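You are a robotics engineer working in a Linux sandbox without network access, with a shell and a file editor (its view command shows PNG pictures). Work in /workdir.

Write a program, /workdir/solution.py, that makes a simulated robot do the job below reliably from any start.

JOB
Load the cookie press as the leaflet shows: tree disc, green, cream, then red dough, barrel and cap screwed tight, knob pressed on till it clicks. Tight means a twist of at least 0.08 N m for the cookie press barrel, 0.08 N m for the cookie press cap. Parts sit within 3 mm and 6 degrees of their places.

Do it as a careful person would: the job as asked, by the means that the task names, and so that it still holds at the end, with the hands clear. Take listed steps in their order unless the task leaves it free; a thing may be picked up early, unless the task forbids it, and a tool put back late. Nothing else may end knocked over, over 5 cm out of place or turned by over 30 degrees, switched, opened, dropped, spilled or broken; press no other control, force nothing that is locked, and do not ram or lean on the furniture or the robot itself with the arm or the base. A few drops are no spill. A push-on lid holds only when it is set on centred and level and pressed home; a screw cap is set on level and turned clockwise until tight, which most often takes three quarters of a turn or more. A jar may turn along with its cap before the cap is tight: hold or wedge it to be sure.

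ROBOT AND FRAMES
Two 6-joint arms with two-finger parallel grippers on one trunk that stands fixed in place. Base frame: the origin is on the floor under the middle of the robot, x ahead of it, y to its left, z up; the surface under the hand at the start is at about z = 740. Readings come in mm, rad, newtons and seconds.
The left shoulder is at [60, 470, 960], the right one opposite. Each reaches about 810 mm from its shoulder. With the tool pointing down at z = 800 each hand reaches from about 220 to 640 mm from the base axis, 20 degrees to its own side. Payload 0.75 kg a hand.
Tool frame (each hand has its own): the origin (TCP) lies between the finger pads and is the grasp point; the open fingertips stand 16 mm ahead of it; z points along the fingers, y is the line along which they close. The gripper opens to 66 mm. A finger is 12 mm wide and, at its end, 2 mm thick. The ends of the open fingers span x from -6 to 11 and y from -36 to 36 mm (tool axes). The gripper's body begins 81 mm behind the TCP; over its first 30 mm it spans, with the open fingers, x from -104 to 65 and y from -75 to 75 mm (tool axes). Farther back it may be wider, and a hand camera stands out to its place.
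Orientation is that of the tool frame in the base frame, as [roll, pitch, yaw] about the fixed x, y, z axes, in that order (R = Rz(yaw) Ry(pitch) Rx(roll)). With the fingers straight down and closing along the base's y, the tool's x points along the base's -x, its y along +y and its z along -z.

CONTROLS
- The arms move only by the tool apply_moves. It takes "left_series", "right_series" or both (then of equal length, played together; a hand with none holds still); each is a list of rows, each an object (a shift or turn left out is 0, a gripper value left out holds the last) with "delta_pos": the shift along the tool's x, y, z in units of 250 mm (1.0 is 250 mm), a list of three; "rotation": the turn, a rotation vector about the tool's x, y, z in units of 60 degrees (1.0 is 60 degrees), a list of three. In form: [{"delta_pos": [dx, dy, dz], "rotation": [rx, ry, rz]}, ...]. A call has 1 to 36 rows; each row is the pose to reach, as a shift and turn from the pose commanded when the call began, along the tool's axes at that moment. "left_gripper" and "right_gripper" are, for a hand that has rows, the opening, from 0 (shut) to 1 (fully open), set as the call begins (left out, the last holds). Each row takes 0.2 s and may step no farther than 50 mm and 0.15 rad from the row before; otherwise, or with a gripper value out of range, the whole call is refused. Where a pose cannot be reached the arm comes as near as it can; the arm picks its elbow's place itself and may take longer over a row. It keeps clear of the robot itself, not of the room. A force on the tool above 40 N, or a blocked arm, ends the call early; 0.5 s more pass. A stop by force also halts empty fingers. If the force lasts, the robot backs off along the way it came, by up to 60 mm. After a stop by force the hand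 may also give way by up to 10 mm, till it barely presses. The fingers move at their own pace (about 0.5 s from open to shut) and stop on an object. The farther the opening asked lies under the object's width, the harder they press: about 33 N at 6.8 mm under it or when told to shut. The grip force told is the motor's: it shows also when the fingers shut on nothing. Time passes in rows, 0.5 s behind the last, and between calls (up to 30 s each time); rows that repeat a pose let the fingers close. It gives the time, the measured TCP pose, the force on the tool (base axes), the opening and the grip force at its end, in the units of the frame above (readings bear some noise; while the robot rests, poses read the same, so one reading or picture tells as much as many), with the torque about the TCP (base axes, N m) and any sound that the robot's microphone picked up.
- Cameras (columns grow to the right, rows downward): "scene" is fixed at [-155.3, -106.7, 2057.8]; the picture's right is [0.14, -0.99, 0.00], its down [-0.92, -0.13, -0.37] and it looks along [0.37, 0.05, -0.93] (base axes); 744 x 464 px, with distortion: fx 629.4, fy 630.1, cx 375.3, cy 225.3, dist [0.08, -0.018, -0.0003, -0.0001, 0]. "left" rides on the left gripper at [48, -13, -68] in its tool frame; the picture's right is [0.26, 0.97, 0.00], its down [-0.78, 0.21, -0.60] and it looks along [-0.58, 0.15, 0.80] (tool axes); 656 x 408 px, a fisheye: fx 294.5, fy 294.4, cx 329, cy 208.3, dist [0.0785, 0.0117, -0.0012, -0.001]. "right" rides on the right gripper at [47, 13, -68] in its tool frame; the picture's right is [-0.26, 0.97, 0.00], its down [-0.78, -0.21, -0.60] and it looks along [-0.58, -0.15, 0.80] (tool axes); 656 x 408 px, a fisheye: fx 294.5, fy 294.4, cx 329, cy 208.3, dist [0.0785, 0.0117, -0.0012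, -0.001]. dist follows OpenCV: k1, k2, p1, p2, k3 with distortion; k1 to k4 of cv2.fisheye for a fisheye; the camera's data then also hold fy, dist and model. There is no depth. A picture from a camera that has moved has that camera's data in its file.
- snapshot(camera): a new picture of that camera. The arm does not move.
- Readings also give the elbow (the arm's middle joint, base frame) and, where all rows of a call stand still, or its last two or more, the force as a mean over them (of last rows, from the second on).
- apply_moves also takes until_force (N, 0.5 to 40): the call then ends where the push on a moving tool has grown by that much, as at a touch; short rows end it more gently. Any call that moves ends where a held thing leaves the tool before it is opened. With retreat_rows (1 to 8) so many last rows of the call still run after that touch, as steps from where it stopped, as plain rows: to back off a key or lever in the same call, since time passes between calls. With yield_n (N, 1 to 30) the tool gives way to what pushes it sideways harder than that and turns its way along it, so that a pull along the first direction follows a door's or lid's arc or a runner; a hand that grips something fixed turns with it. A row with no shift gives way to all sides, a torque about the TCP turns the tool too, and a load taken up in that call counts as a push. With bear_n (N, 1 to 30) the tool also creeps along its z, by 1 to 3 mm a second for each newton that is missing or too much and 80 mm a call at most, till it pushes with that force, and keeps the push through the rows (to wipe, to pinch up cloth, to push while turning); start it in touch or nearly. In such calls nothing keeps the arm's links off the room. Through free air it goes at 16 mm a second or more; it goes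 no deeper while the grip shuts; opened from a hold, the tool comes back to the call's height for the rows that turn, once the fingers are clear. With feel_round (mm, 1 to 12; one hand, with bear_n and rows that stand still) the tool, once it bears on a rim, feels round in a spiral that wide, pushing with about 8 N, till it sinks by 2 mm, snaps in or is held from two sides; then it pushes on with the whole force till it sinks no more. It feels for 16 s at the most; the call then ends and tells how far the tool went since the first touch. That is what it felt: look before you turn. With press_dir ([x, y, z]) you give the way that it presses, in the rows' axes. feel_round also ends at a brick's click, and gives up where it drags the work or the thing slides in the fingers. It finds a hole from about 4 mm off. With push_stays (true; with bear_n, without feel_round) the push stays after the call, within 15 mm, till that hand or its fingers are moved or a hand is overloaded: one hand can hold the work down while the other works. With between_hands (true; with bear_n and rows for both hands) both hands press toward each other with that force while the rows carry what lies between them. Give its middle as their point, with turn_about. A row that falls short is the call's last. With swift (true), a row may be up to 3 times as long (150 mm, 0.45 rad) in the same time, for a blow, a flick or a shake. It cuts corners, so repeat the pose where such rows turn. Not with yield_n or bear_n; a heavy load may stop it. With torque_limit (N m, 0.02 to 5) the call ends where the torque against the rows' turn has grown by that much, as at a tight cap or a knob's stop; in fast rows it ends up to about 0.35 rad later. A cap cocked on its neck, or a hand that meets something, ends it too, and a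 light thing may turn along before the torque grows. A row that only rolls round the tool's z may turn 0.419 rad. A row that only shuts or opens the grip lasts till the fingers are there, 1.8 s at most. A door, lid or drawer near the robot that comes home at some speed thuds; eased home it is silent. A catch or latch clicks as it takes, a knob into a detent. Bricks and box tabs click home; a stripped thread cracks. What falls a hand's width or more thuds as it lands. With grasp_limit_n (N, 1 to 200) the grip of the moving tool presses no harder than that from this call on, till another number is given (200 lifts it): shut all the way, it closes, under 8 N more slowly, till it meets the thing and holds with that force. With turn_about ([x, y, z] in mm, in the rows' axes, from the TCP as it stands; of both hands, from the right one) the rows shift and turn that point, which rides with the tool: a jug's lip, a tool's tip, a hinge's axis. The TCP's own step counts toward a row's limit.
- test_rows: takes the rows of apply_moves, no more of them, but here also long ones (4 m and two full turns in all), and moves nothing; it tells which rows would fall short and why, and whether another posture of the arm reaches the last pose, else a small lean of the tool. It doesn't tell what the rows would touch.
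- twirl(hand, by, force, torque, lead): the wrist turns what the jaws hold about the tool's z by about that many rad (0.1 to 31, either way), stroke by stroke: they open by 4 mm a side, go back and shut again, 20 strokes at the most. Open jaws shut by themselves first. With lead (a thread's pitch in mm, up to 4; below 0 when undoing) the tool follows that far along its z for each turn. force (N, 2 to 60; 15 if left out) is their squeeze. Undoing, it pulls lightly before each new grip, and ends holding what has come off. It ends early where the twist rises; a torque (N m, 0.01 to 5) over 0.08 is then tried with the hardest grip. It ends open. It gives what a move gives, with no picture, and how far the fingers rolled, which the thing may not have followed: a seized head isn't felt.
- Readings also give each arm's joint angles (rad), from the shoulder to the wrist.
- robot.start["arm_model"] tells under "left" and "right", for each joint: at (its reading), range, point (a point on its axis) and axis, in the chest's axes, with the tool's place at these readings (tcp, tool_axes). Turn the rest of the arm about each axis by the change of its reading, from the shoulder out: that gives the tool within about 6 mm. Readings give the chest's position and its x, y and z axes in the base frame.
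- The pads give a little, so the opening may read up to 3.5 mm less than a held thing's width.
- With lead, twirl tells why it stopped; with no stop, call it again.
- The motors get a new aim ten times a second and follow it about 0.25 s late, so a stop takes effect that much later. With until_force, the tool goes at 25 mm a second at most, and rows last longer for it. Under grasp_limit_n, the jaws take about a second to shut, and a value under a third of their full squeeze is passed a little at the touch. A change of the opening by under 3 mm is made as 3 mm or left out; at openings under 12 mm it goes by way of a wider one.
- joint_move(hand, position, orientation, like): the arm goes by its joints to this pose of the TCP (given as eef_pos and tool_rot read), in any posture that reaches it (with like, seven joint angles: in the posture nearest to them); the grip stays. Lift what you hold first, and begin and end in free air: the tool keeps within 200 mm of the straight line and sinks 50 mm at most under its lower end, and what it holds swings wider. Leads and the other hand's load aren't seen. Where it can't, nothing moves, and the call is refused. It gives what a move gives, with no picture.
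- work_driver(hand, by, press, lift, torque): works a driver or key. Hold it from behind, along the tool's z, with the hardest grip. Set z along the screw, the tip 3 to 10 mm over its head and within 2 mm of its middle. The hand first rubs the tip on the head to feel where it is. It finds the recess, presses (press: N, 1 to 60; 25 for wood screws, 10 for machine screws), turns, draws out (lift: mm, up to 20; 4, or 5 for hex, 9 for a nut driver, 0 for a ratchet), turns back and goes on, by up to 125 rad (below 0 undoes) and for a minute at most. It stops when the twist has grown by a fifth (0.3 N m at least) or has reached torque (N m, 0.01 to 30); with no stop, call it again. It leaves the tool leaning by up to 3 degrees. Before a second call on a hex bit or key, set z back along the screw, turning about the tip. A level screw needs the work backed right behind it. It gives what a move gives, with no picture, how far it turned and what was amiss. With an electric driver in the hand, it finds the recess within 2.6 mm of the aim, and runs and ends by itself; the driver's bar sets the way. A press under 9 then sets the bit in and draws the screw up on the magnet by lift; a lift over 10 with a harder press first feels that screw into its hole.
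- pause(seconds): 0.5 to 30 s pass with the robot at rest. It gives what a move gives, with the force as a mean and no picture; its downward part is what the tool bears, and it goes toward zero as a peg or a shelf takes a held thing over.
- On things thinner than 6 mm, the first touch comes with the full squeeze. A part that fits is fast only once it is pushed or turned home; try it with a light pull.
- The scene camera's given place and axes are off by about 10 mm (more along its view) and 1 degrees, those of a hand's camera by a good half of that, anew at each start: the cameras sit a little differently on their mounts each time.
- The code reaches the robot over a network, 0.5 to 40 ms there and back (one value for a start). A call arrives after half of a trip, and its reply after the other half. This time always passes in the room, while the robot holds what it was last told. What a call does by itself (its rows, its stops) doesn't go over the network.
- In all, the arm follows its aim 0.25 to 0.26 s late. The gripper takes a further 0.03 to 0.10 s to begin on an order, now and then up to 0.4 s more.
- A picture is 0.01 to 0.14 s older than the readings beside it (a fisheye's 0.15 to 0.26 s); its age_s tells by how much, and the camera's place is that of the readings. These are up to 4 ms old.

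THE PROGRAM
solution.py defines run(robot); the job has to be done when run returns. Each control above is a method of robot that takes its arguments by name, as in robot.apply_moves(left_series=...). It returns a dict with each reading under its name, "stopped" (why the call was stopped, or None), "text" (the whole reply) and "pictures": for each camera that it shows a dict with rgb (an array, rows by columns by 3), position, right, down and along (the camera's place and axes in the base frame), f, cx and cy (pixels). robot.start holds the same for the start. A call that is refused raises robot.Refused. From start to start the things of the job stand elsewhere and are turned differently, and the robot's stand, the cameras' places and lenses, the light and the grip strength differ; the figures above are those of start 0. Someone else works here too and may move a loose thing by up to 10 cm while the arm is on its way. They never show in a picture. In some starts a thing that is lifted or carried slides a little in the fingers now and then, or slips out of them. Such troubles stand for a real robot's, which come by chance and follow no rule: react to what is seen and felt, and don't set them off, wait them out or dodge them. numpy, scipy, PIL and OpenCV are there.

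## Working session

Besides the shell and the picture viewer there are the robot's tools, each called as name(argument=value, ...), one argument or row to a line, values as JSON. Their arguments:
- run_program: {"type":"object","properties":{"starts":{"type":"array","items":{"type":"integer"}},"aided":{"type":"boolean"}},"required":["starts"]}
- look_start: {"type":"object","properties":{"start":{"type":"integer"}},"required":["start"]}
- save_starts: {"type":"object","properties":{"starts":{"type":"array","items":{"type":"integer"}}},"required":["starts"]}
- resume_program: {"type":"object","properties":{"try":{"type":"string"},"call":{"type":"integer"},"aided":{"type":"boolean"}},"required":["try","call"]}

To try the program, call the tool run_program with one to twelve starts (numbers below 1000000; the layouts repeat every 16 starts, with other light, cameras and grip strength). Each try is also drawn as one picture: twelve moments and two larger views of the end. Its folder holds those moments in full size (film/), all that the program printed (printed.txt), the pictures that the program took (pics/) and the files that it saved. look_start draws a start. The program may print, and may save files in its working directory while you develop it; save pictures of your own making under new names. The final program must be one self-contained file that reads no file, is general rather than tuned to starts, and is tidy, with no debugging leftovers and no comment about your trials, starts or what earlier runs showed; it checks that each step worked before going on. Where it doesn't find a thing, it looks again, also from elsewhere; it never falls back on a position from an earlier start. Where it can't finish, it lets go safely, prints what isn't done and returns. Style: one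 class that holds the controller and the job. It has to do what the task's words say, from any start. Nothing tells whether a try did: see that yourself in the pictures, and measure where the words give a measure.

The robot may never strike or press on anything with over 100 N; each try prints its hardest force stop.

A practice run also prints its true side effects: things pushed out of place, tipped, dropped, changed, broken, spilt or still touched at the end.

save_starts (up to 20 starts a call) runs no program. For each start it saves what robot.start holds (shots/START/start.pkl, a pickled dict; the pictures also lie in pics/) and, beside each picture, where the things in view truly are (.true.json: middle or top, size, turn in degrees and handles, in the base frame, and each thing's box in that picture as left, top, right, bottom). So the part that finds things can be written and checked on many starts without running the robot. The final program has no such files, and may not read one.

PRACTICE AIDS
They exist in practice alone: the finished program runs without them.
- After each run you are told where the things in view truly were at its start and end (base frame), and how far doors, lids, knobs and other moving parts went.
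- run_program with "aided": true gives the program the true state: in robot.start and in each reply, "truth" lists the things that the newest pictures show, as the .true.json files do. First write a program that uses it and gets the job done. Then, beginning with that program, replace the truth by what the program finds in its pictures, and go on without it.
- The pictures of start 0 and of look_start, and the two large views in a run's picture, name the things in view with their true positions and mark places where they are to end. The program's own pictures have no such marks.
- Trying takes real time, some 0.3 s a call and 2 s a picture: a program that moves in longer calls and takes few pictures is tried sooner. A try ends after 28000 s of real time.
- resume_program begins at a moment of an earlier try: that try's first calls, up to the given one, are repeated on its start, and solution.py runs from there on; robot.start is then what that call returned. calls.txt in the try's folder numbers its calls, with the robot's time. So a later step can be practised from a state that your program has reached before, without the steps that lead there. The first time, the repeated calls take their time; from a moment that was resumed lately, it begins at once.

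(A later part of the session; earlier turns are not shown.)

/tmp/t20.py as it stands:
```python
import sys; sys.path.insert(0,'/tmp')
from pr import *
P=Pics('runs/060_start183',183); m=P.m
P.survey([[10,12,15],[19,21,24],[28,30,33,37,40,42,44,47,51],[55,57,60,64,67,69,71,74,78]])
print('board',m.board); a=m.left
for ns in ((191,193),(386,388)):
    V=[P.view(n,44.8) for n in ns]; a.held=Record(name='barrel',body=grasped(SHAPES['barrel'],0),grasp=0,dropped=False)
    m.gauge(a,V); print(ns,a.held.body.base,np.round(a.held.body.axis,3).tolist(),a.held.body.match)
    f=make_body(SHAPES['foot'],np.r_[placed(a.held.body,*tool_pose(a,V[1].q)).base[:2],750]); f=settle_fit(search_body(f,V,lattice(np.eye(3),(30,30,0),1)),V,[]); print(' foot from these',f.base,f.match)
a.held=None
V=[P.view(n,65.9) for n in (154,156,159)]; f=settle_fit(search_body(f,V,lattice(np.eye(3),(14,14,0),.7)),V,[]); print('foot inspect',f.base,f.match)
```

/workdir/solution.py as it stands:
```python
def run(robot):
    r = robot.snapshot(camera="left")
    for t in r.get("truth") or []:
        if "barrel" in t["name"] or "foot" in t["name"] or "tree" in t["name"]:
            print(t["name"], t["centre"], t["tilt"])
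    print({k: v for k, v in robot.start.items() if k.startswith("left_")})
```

```bash
cd /workdir; cmp press.py runs/060_start178/solution.py && echo same; cp press.py solution.py; cmp solution.py runs/060_start178/solution.py && echo restored; wc -l solution.py; python3 -m py_compile solution.py && echo ok; grep -n "open(\|pickle\|imwrite\|truth\|np.load\|np.save" solution.py | head; grep -n "^class \|^def \|^import\|^from" solution.py
```

```text
same
restored
1932 solution.py
ok
6:import itertools
7:from types import SimpleNamespace as Record
9:import cv2
10:import numpy as np
11:from scipy.spatial.transform import Rotation
29:def norm(v):
33:def unit(v):
37:def rot(vector):
41:def unrot(matrix):
45:def turn(axis, angle):
56:def frame(axis):
64:def heading(azimuth):
68:def bearing(hand, point):
74:def pointing(azimuth, tilt=0.0, roll=0.0):
79:def forward(hand, q):
90:def jacobian(hand, q):
96:def inverse(hand, p, axes):
114:def within_limits(q):
118:def radius(hand, point):
122:def flex(arm, q):
133:def tool_pose(arm, q=None):
140:def solve(arm, p, axes):
146:def read_joints(hand, reply):
157:def trail(arm, q):
184:def make_shape(kind, layers, loose=()):
217:def make_body(shape, base, axis=UP):
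222:def on_axis(body, height):
226:def middle(body):
230:def ring(body, height, size):
235:def flipped(body):
239:def placed(body, p, axes):
244:def in_hand(arm, q=None):
249:def seen_from(body, p, axes):
253:def hides(body, points, eye):
267:def outline(body, eye, others=()):
291:def board_outline(board, eye):
313:def finger_outline(width):
326:def camera_pose(arm, q):
331:def make_view(arm, picture):
340:def place_camera(view):
344:def in_tool_axes(view):
350:def project(view, points):
360:def mask_fingers(view, bodies=()):
376:def sample(image, pixels):
383:def in_sight(view, points):
388:def across(view, points, tangents):
395:def find_edges(view, points, tangents, reach, board=False, masked=True):
419:def edge_support(view, points, tangents, shifts, masked=True):
433:def lattice(axes, reach, step):
439:def level_grid(xs, ys, z):
443:def robust_step(rows, offsets, weights, scale, stiffness, drift):
453:def fit_body(body, views, spread, axes=np.eye(3), others=(), reaches=(5, 3, 2, 2)):
469:def search_body(body, views, shifts, others=()):
486:def blueness(image):
490:def find_board(views):
506:def finger_edges(view):
512:def find_mount(arm, views):
523:def camera_slopes(view):
532:def calibrate(arms, views, board, landmarks, reaches):
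591:def on_board(board, point, margin=0.0):
596:def depth_below(shape, axis):
602:def resting(shape, spot, floor, tilt=0.0, azimuth=0.0):
608:def come_to_rest(body):
615:def find_balance(views, board):
622:def tints(views, points):
635:def likeness(tint, name):
639:def overexposed(view, points):
644:def share_of(hue, view, points, margin):
650:def is_missing(body, view):
657:def tint_map(views, board):
664:def likely_spots(name, grid, tint, taken, slack=1.0):
679:def level_axes(body):
684:def settle_fit(body, views, others, reaches=(5, 3, 2, 2)):
691:def fit_held(body, views, slide, step, toll):
702:def sure_match(shape):
707:def nearest_views(views, spot):
711:def rest_at(shape, spot, views, board, others):
737:def propped(body, views, others):
749:def clear_tint(body, views, board):
756:def find_part(name, old, views, board, chart, others):
784:def find_again(old, views, others):
819:def balls_of(bodies):
825:def from_trunk(points):
831:def headroom(board, points):
839:def clearance(p, axes, width, balls, board):
858:def posture_cost(arm, p, axes, spare=0.0):
866:def pose_cost(arm, p, axes, width, balls, board, spare=0.0):
883:def grasp_poses(body, grasps, turns):
892:def grasped(shape, grasp):
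899:def tool_for(held, target, axes):
906:def turns_for(body, fine):
914:def free_spots(board, pitch):
918:def elbow_room(body, spots, balls):
925:def place_costs(arms, body, spots, balls, board):
936:def plan_hop(arms, bodies, balls, board, fitter=None, spot_cost=None, held=None):
987:def station_cost(arm, spots, low, high):
1014:class CookiePressLoader:
1931:def run(robot):
```

```bash
cd /workdir; ls runs | tail -20; for d in runs/060_start*; do echo "== $d"; cat $d/printed.txt | head -20; done
```

```text
059_start171
059_start172
059_start173
059_start174
059_start175
059_start176
059_start177
060_start178
060_start179
060_start180
060_start181
060_start182
060_start183
060_start184
060_start185
060_start186
060_start187
060_start188
060_start189
062_start183
== runs/060_start178
The cookie press is loaded.
== runs/060_start179
The cookie press is loaded.
== runs/060_start180
The cookie press is loaded.
== runs/060_start181
The cookie press is loaded.
== runs/060_start182
The cookie press is loaded.
== runs/060_start183
The cookie press is loaded.
== runs/060_start184
The cookie press is loaded.
== runs/060_start185
The cookie press is loaded.
== runs/060_start186
The cookie press is loaded.
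== runs/060_start187
The cookie press is loaded.
== runs/060_start188
The cookie press is loaded.
== runs/060_start189
The cookie press is loaded.
```

run_program(
  starts=[190,191,192,193],
  aided=false,
)

```text
start 190: the program ran to its end; ended at 1034 s after 548 calls; force stops 0; side effects: none; picture: runs/063_start190/film.png
truly, at the start (base frame, mm): cookie press foot middle [401.0, -5.0, 764.0], turned 116.0 degrees; tree disc middle [381.0, 239.0, 761.0], turned -50.0 degrees; chilled green dough middle [479.0, -221.0, 764.0], turned -6.0 degrees; chilled cream dough middle [417.0, -179.0, 764.0], turned 37.0 degrees; chilled red dough middle [276.0, -167.0, 760.0], turned -117.0 degrees; cookie press plunger middle [602.0, 4.0, 800.0], turned 103.0 degrees; cookie press barrel middle [547.0, 242.0, 772.0], turned -136.0 degrees; cookie press cap middle [576.0, -315.0, 763.0], turned 51.0 degrees; cookie press knob middle [578.0, 332.0, 764.0], turned -71.0 degrees; flower disc middle [381.0, 154.0, 761.0], turned -50.0 degrees; blue work board middle [452.0, -5.0, 750.0], turned -90.0 degrees; star disc middle [381.0, 324.0, 761.0], turned -50.0 degrees
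truly, at the end (base frame, mm): cookie press foot middle [323.0, -63.0, 764.0], turned -3.0 degrees; chilled green dough middle [323.0, -63.0, 778.0], turned -72.0 degrees; chilled cream dough middle [324.0, -62.0, 806.0], turned -39.0 degrees; chilled red dough middle [322.0, -63.0, 834.0], turned -179.0 degrees; cookie press plunger middle [323.0, -63.0, 898.0], turned 98.0 degrees; cookie press barrel middle [323.0, -63.0, 827.0], turned -92.0 degrees; cookie press cap middle [323.0, -63.0, 890.0], turned 94.0 degrees; cookie press knob middle [323.0, -63.0, 950.0], turned -14.0 degrees; star disc middle [381.0, 324.0, 761.0], turned -50.0 degrees; flower disc middle [381.0, 154.0, 761.0], turned -50.0 degrees
The cookie press is loaded.

start 191: the program ran to its end; ended at 1062 s after 575 calls; force stops 0; side effects: none; picture: runs/063_start191/film.png
truly, at the start (base frame, mm): cookie press foot middle [394.0, 41.0, 764.0], turned 158.0 degrees; tree disc middle [335.0, 295.0, 761.0], turned -50.0 degrees; chilled green dough middle [283.0, 82.0, 764.0], turned 51.0 degrees; chilled cream dough middle [376.0, -65.0, 764.0], turned 6.0 degrees; chilled red dough middle [210.0, -141.0, 758.0], turned 89.0 degrees; cookie press plunger middle [517.0, 85.0, 800.0], turned -68.0 degrees; cookie press barrel middle [525.0, 206.0, 772.0], turned -156.0 degrees; cookie press cap middle [490.0, -67.0, 763.0], turned 89.0 degrees; cookie press knob middle [535.0, 360.0, 764.0], turned -174.0 degrees; star disc middle [335.0, 380.0, 761.0], turned -50.0 degrees; blue work board middle [405.0, 50.0, 750.0], turned -90.0 degrees; flower disc middle [335.0, 210.0, 761.0], turned -50.0 degrees; cookie press leaflet middle [719.0, 78.0, 873.0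], turned -85.0 degrees
truly, at the end (base frame, mm): cookie press foot middle [339.0, -218.0, 764.0], turned 12.0 degrees; chilled green dough middle [339.0, -218.0, 778.0], turned 126.0 degrees; chilled cream dough middle [338.0, -218.0, 806.0], turned -72.0 degrees; chilled red dough middle [339.0, -220.0, 834.0], turned 34.0 degrees; cookie press plunger middle [339.0, -219.0, 898.0], turned 162.0 degrees; cookie press barrel middle [339.0, -218.0, 827.0], turned 137.0 degrees; cookie press cap middle [339.0, -218.0, 890.0], turned -32.0 degrees; cookie press knob middle [339.0, -219.0, 950.0], turned 128.0 degrees; star disc middle [335.0, 380.0, 761.0], turned -50.0 degrees; flower disc middle [335.0, 210.0, 761.0], turned -50.0 degrees
The cookie press is loaded.

start 192: the program ran to its end; ended at 1102 s after 590 calls; force stops 0; side effects: none; picture: runs/063_start192/film.png
truly, at the start (base frame, mm): cookie press foot middle [456.0, 67.0, 764.0], turned 44.0 degrees; tree disc middle [284.0, 237.0, 761.0], turned -50.0 degrees; chilled green dough middle [286.0, -287.0, 764.0], turned 69.0 degrees; chilled cream dough middle [223.0, -379.0, 764.0], turned 76.0 degrees; chilled red dough middle [367.0, -135.0, 764.0], turned -33.0 degrees; cookie press plunger middle [502.0, -222.0, 800.0], turned -163.0 degrees; cookie press barrel middle [499.0, 208.0, 772.0], turned 123.0 degrees; cookie press cap middle [447.0, -355.0, 763.0], turned 107.0 degrees; cookie press knob middle [405.0, 321.0, 764.0], turned -21.0 degrees; flower disc middle [285.0, 152.0, 761.0], turned -50.0 degrees; blue work board middle [356.0, -7.0, 750.0], turned -90.0 degrees; star disc middle [283.0, 322.0, 761.0], turned -50.0 degrees; cookie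 press leaflet middle [685.0, 18.0, 873.0], turned -89.0 degrees
truly, at the end (base frame, mm): cookie press foot middle [295.0, -44.0, 764.0], turned -101.0 degrees; chilled green dough middle [294.0, -46.0, 778.0], turned 4.0 degrees; chilled cream dough middle [294.0, -43.0, 806.0], turned 3.0 degrees; chilled red dough middle [296.0, -45.0, 834.0], turned -128.0 degrees; cookie press plunger middle [295.0, -45.0, 898.0], turned 130.0 degrees; cookie press barrel middle [295.0, -44.0, 827.0], turned -48.0 degrees; cookie press cap middle [295.0, -44.0, 890.0], turned 40.0 degrees; cookie press knob middle [295.0, -45.0, 950.0], turned 160.0 degrees; star disc middle [283.0, 322.0, 761.0], turned -50.0 degrees; flower disc middle [285.0, 152.0, 761.0], turned -50.0 degrees
The cookie press is loaded.

start 193: the program ran to its end; ended at 1174 s after 628 calls; force stops 0; side effects: none; picture: runs/063_start193/film.png
truly, at the start (base frame, mm): cookie press foot middle [541.0, -127.0, 764.0], turned -162.0 degrees; tree disc middle [385.0, 145.0, 761.0], turned -50.0 degrees; chilled green dough middle [489.0, -477.0, 764.0], turned 46.0 degrees; chilled cream dough middle [448.0, -218.0, 764.0], turned 7.0 degrees; chilled red dough middle [362.0, -213.0, 764.0], turned -130.0 degrees; cookie press plunger middle [511.0, -226.0, 800.0], turned 125.0 degrees; cookie press barrel middle [579.0, 38.0, 772.0], turned -143.0 degrees; cookie press cap middle [552.0, -341.0, 763.0], turned 77.0 degrees; cookie press knob middle [577.0, 189.0, 764.0], turned 23.0 degrees; flower disc middle [385.0, 60.0, 761.0], turned -50.0 degrees; blue work board middle [455.0, -100.0, 750.0], turned -90.0 degrees; star disc middle [385.0, 230.0, 761.0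], turned -50.0 degrees
truly, at the end (base frame, mm): cookie press foot middle [335.0, -103.0, 764.0], turned 63.0 degrees; chilled green dough middle [334.0, -103.0, 778.0], turned -19.0 degrees; chilled cream dough middle [335.0, -103.0, 806.0], turned -47.0 degrees; chilled red dough middle [335.0, -103.0, 834.0], turned 159.0 degrees; cookie press plunger middle [334.0, -104.0, 898.0], turned 65.0 degrees; cookie press barrel middle [335.0, -103.0, 827.0], turned -158.0 degrees; cookie press cap middle [335.0, -103.0, 890.0], turned 6.0 degrees; cookie press knob middle [334.0, -104.0, 950.0], turned -167.0 degrees; star disc middle [385.0, 230.0, 761.0], turned -50.0 degrees
The cookie press is loaded.
```

```bash
cd /workdir; ls runs/063_start190; head -5 runs/063_start190/calls.txt | cut -c1-300; cat tools/brief.sh | head -30; for d in runs/063_start*; do echo "== $d"; grep -n -i "slip\|left the\|thud\|fell\|crack\|refus" $d/calls.txt | cut -c1-260 | head -20; done; echo; for d in runs/060_start*; do echo "== $d"; grep -n -i "slip\|left the\|thud\|fell\|crack\|refus" $d/calls.txt | cut -c1-200 | head -10; done
```

```text
calls.txt
film
film.png
pics
printed.txt
solution.py
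1 0.8 s joint_move
2 1.5 s apply_moves
3 4.7 s apply_moves
4 5.4 s joint_move
5 6.2 s apply_moves
#!/bin/bash
for d in runs/$1_*; do echo "== $d $(tail -1 $d/printed.txt)"; grep '^ *[0-9]* *[0-9.]* *! \(fit\|rec\)\|> tamp\|STOPPED\|= screw_down\|= foot_follows\|> look_\|> make_room\|Traceback' $d/log.txt | cut -c1-110 | sed 's/^ *\([0-9]*\) *[0-9.]* */\1 /; s/= screw_down -> /sd/; s/= foot_follows -> /ff/; s/STOPPED stopped in row [0-9]* //; s/; the commanded.*//; s/Trouble//; s/ *$//' | tr '\n' '|' | cut -c1-1200; echo; done
== runs/063_start190
== runs/063_start191
== runs/063_start192
== runs/063_start193

== runs/060_start178
== runs/060_start179
== runs/060_start180
== runs/060_start181
== runs/060_start182
== runs/060_start183
== runs/060_start184
== runs/060_start185
== runs/060_start186
== runs/060_start187
== runs/060_start188
== runs/060_start189
```

View /workdir/runs/063_start193/film.png

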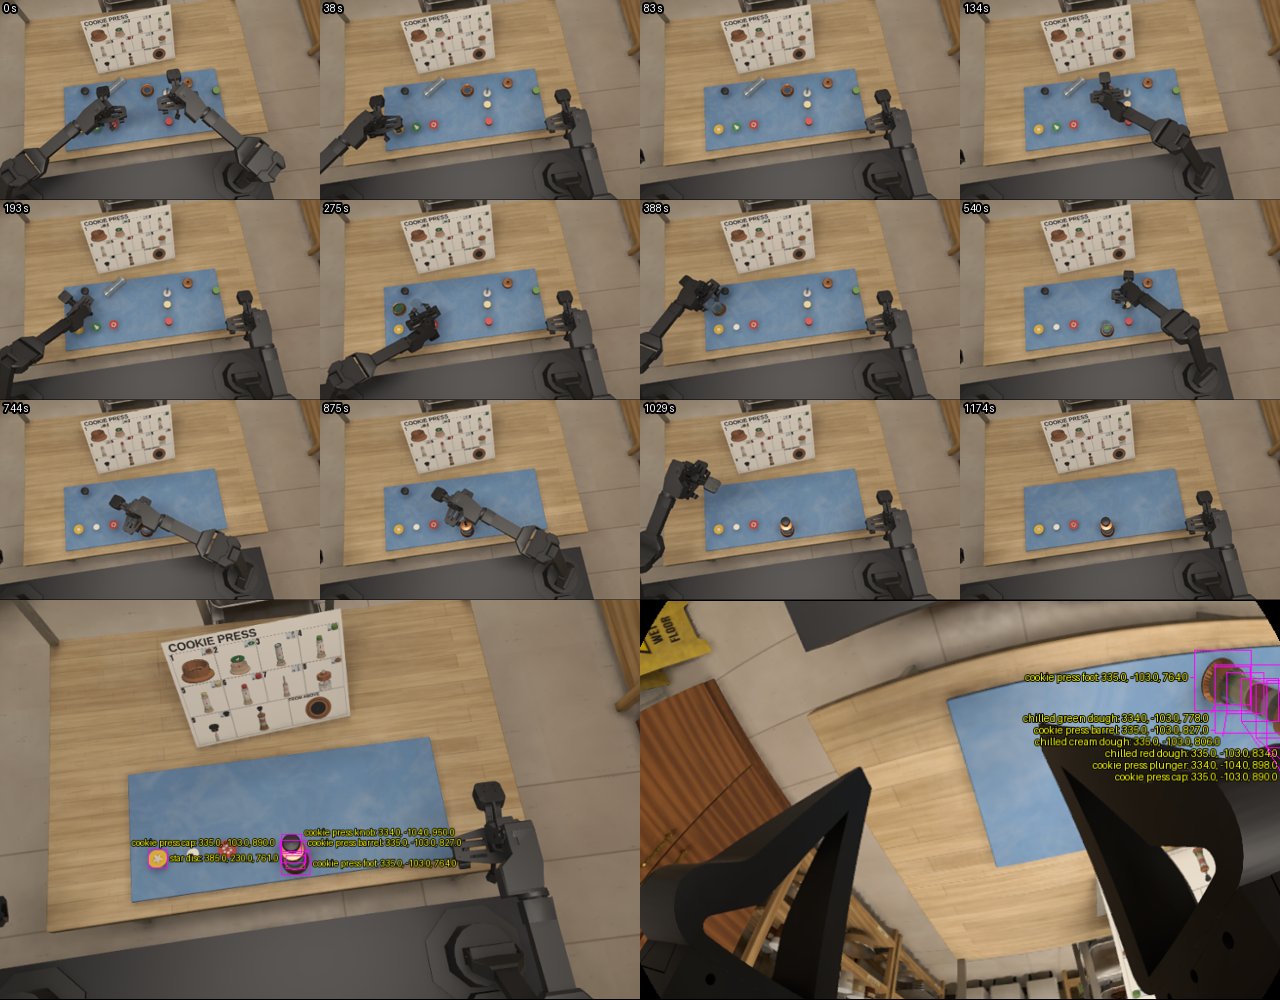

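```bash
cd /workdir; for d in runs/060_start* runs/063_start*; do echo "$d calls $(wc -l < $d/calls.txt) last $(tail -1 $d/calls.txt | cut -d' ' -f2) pics $(ls $d/pics/*.png | wc -l) $(cut -d' ' -f4 $d/calls.txt | sort | uniq -c | tr -s ' \n' ' ')"; done; ls runs/063_start190/pics | head -8; cat runs/063_start190/pics/$(ls runs/063_start190/pics | grep json | sed -n 5p) | head -c 900; ls /tmp/t1[5-9].py /tmp/t20.py tools
```

```text
runs/060_start178 calls 546 last 1022.6 pics 110  437 apply_moves 2 joint_move 107 snapshot 
runs/060_start179 calls 634 last 1201.0 pics 135  498 apply_moves 4 joint_move 132 snapshot 
runs/060_start180 calls 589 last 1082.1 pics 122  468 apply_moves 2 joint_move 119 snapshot 
runs/060_start181 calls 538 last 999.9 pics 104  435 apply_moves 2 joint_move 101 snapshot 
runs/060_start182 calls 704 last 1351.7 pics 127  578 apply_moves 2 joint_move 124 snapshot 
runs/060_start183 calls 800 last 1584.2 pics 147  654 apply_moves 2 joint_move 144 snapshot 
runs/060_start184 calls 651 last 1222.5 pics 123  527 apply_moves 4 joint_move 120 snapshot 
runs/060_start185 calls 653 last 1259.7 pics 114  540 apply_moves 2 joint_move 111 snapshot 
runs/060_start186 calls 666 last 1283.0 pics 126  541 apply_moves 2 joint_move 123 snapshot 
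runs/060_start187 calls 611 last 1233.3 pics 132  476 apply_moves 6 joint_move 129 snapshot 
runs/060_start188 calls 607 last 1134.8 pics 119  489 apply_moves 2 joint_move 116 snapshot 
runs/060_start189 calls 633 last 1184.1 pics 114  520 apply_moves 2 joint_move 111 snapshot 
runs/063_start190 calls 548 last 1033.8 pics 105  444 apply_moves 2 joint_move 102 snapshot 
runs/063_start191 calls 575 last 1062.5 pics 111  465 apply_moves 2 joint_move 108 snapshot 
runs/063_start192 calls 590 last 1101.6 pics 115  476 apply_moves 2 joint_move 112 snapshot 
runs/063_start193 calls 628 last 1174.3 pics 129  500 apply_moves 2 joint_move 126 snapshot 
000_left.json
000_left.png
000_right.json
000_right.png
000_scene.json
000_scene.png
010_left.json
010_left.png
{"position": [355.4, 288.7, 1107.3], "right": [-0.26, 0.9656, 0.0024], "down": [0.7767, 0.2076, 0.5947], "along": [0.5738, 0.1566, -0.8039], "f": 294.5, "cx": 329.0, "cy": 208.3, "fy": 294.4, "dist": [0.0785, 0.0117, -0.0012, -0.001], "model": "fisheye", "age_s": 0.173}/tmp/t15.py
/tmp/t16.py
/tmp/t17.py
/tmp/t18.py
/tmp/t19.py
/tmp/t20.py

tools:
brief.sh
doughs.py
f.sh
mont.py
sum.py
```

```bash
cd /workdir; grep -n "    def " solution.py | sed 's/(self.*//' | tr -s ' ' | tr '\n' ';'; echo; sed -n 1860,1932p solution.py
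```

```text
1020: def __init__;1027: def make_arm;1037: def note;1043: def anchor;1054: def play;1086: def line;1097: def swing;1104: def grip;1108: def snap;1111: def ease;1122: def yield_to_work;1127: def raised;1135: def leaning;1140: def room_along;1150: def travel;1159: def follow_route;1171: def back_off;1175: def lift;1180: def park_pose;1183: def viewpoint;1193: def viewpoints;1201: def board_postures;1206: def views_from;1224: def survey;1254: def locate;1274: def look_round;1291: def look_for;1302: def watch;1314: def lost;1319: def others;1322: def screens;1327: def refit;1338: def holds;1343: def check_grip;1347: def gauge;1357: def pick;1370: def close_on;1380: def let_go;1387: def put;1401: def plan;1415: def fetch;1426: def shift;1440: def make_room;1448: def spot_cost(spots):;1460: def press;1463: def set_fitted;1473: def work_axes;1480: def inspect;1499: def inspect_side;1511: def examine;1519: def at_seat;1528: def seated;1539: def in_mouth;1546: def tamp;1558: def present;1577: def height_of;1580: def aim;1591: def sink;1597: def enter;1608: def bear;1615: def screw_down;1635: def foot_follows;1658: def take_hold;1671: def withdraw;1684: def confirm;1698: def offer;1709: def fit_disc;1718: def fit_barrel;1740: def station_for_barrel;1743: def station_for_loading;1747: def move_press;1765: def fit_dough;1775: def fit_plunger;1785: def fit_cap;1804: def clamp_rod;1818: def unclamp_rod;1826: def fit_knob;1852: def free_hands;1870: def adopt;1880: def recover;1894: def persist;1906: def stand_down;1917: def run;
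                if held.name not in self.fitted:
                    self.parts[held.name].doubt = 100.0
            height = tool_pose(arm)[0][2]
            if height < 1000:
                self.play(arm, self.line(arm, *tool_pose(arm, self.raised(arm, arm.goal, height + 60)), step=8))
        for arm in self.arms:
            if arm.held:
                self.put(arm, self.plan(arm.held.name,
                                        spot_cost=lambda spots: np.minimum(station_cost(arm, spots, 770, 900), 1.5)))

    def adopt(self, name):
        """Counts a part as fitted if it has come to sit in the press all the same."""
        body = self.parts.get(name)
        near = not body or norm((middle(body) - self.press.base)[:2]) < 40
        if name not in self.fitted and near and not self.press.doubt and self.press.axis[2] > 0.99:
            self.examine(name)
            if self.seated(name) or self.in_mouth(name):
                self.set_fitted(self.fitted + [name])
        self.press_views = []

    def recover(self, name):
        """Frees the hands after a trouble in a part's step and finds out where everything is now."""
        blocked, self.blocked = self.blocked, None
        self.free_hands()
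        self.adopt(name)
        doubtful = [part for part, body in self.parts.items() if body.doubt]
        if len(doubtful) == 1 and all(part in self.parts or part in self.fitted for part in SEATS):
            self.look_for(doubtful[0])
        else:
            self.look_round()
        self.adopt(name)
        if blocked:
            self.make_room(blocked)

    def persist(self, step, *name):
        """Runs the survey or a part's step, and again after each trouble."""
        trouble = None
        for _ in range(7 if name else 3):
            try:
                if trouble and name:
                    self.recover(*name)
                return step(*name)
            except (RuntimeError, self.robot.Refused, ValueError, LookupError) as new:
                trouble = new
        raise trouble

    def stand_down(self):
        """Leaves the hands empty and clear of the work."""
        for _ in range(2):
            try:
                self.free_hands()
                for arm in self.arms if self.board is not None else ():
                    self.follow_route(arm, self.park_pose(arm), 66, 2)
                return
            except Exception as error:
                print("Trouble in standing down: %s." % error)

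    def run(self):
        steps = {"disc": self.fit_disc, "barrel": self.fit_barrel, "green": self.fit_dough, "cream": self.fit_dough,
                 "red": self.fit_dough, "plunger": self.fit_plunger, "cap": self.fit_cap, "knob": self.fit_knob}
        try:
            self.persist(self.survey)
            for name in list(steps):
                self.persist(steps[name], name)
                del steps[name]
            print("The cookie press is loaded.")
        except Exception as error:
            print("Stopped, as %s. Not fitted: %s." % (error, ", ".join(steps)))
        self.stand_down()


def run(robot):
    CookiePressLoader(robot).run()
```

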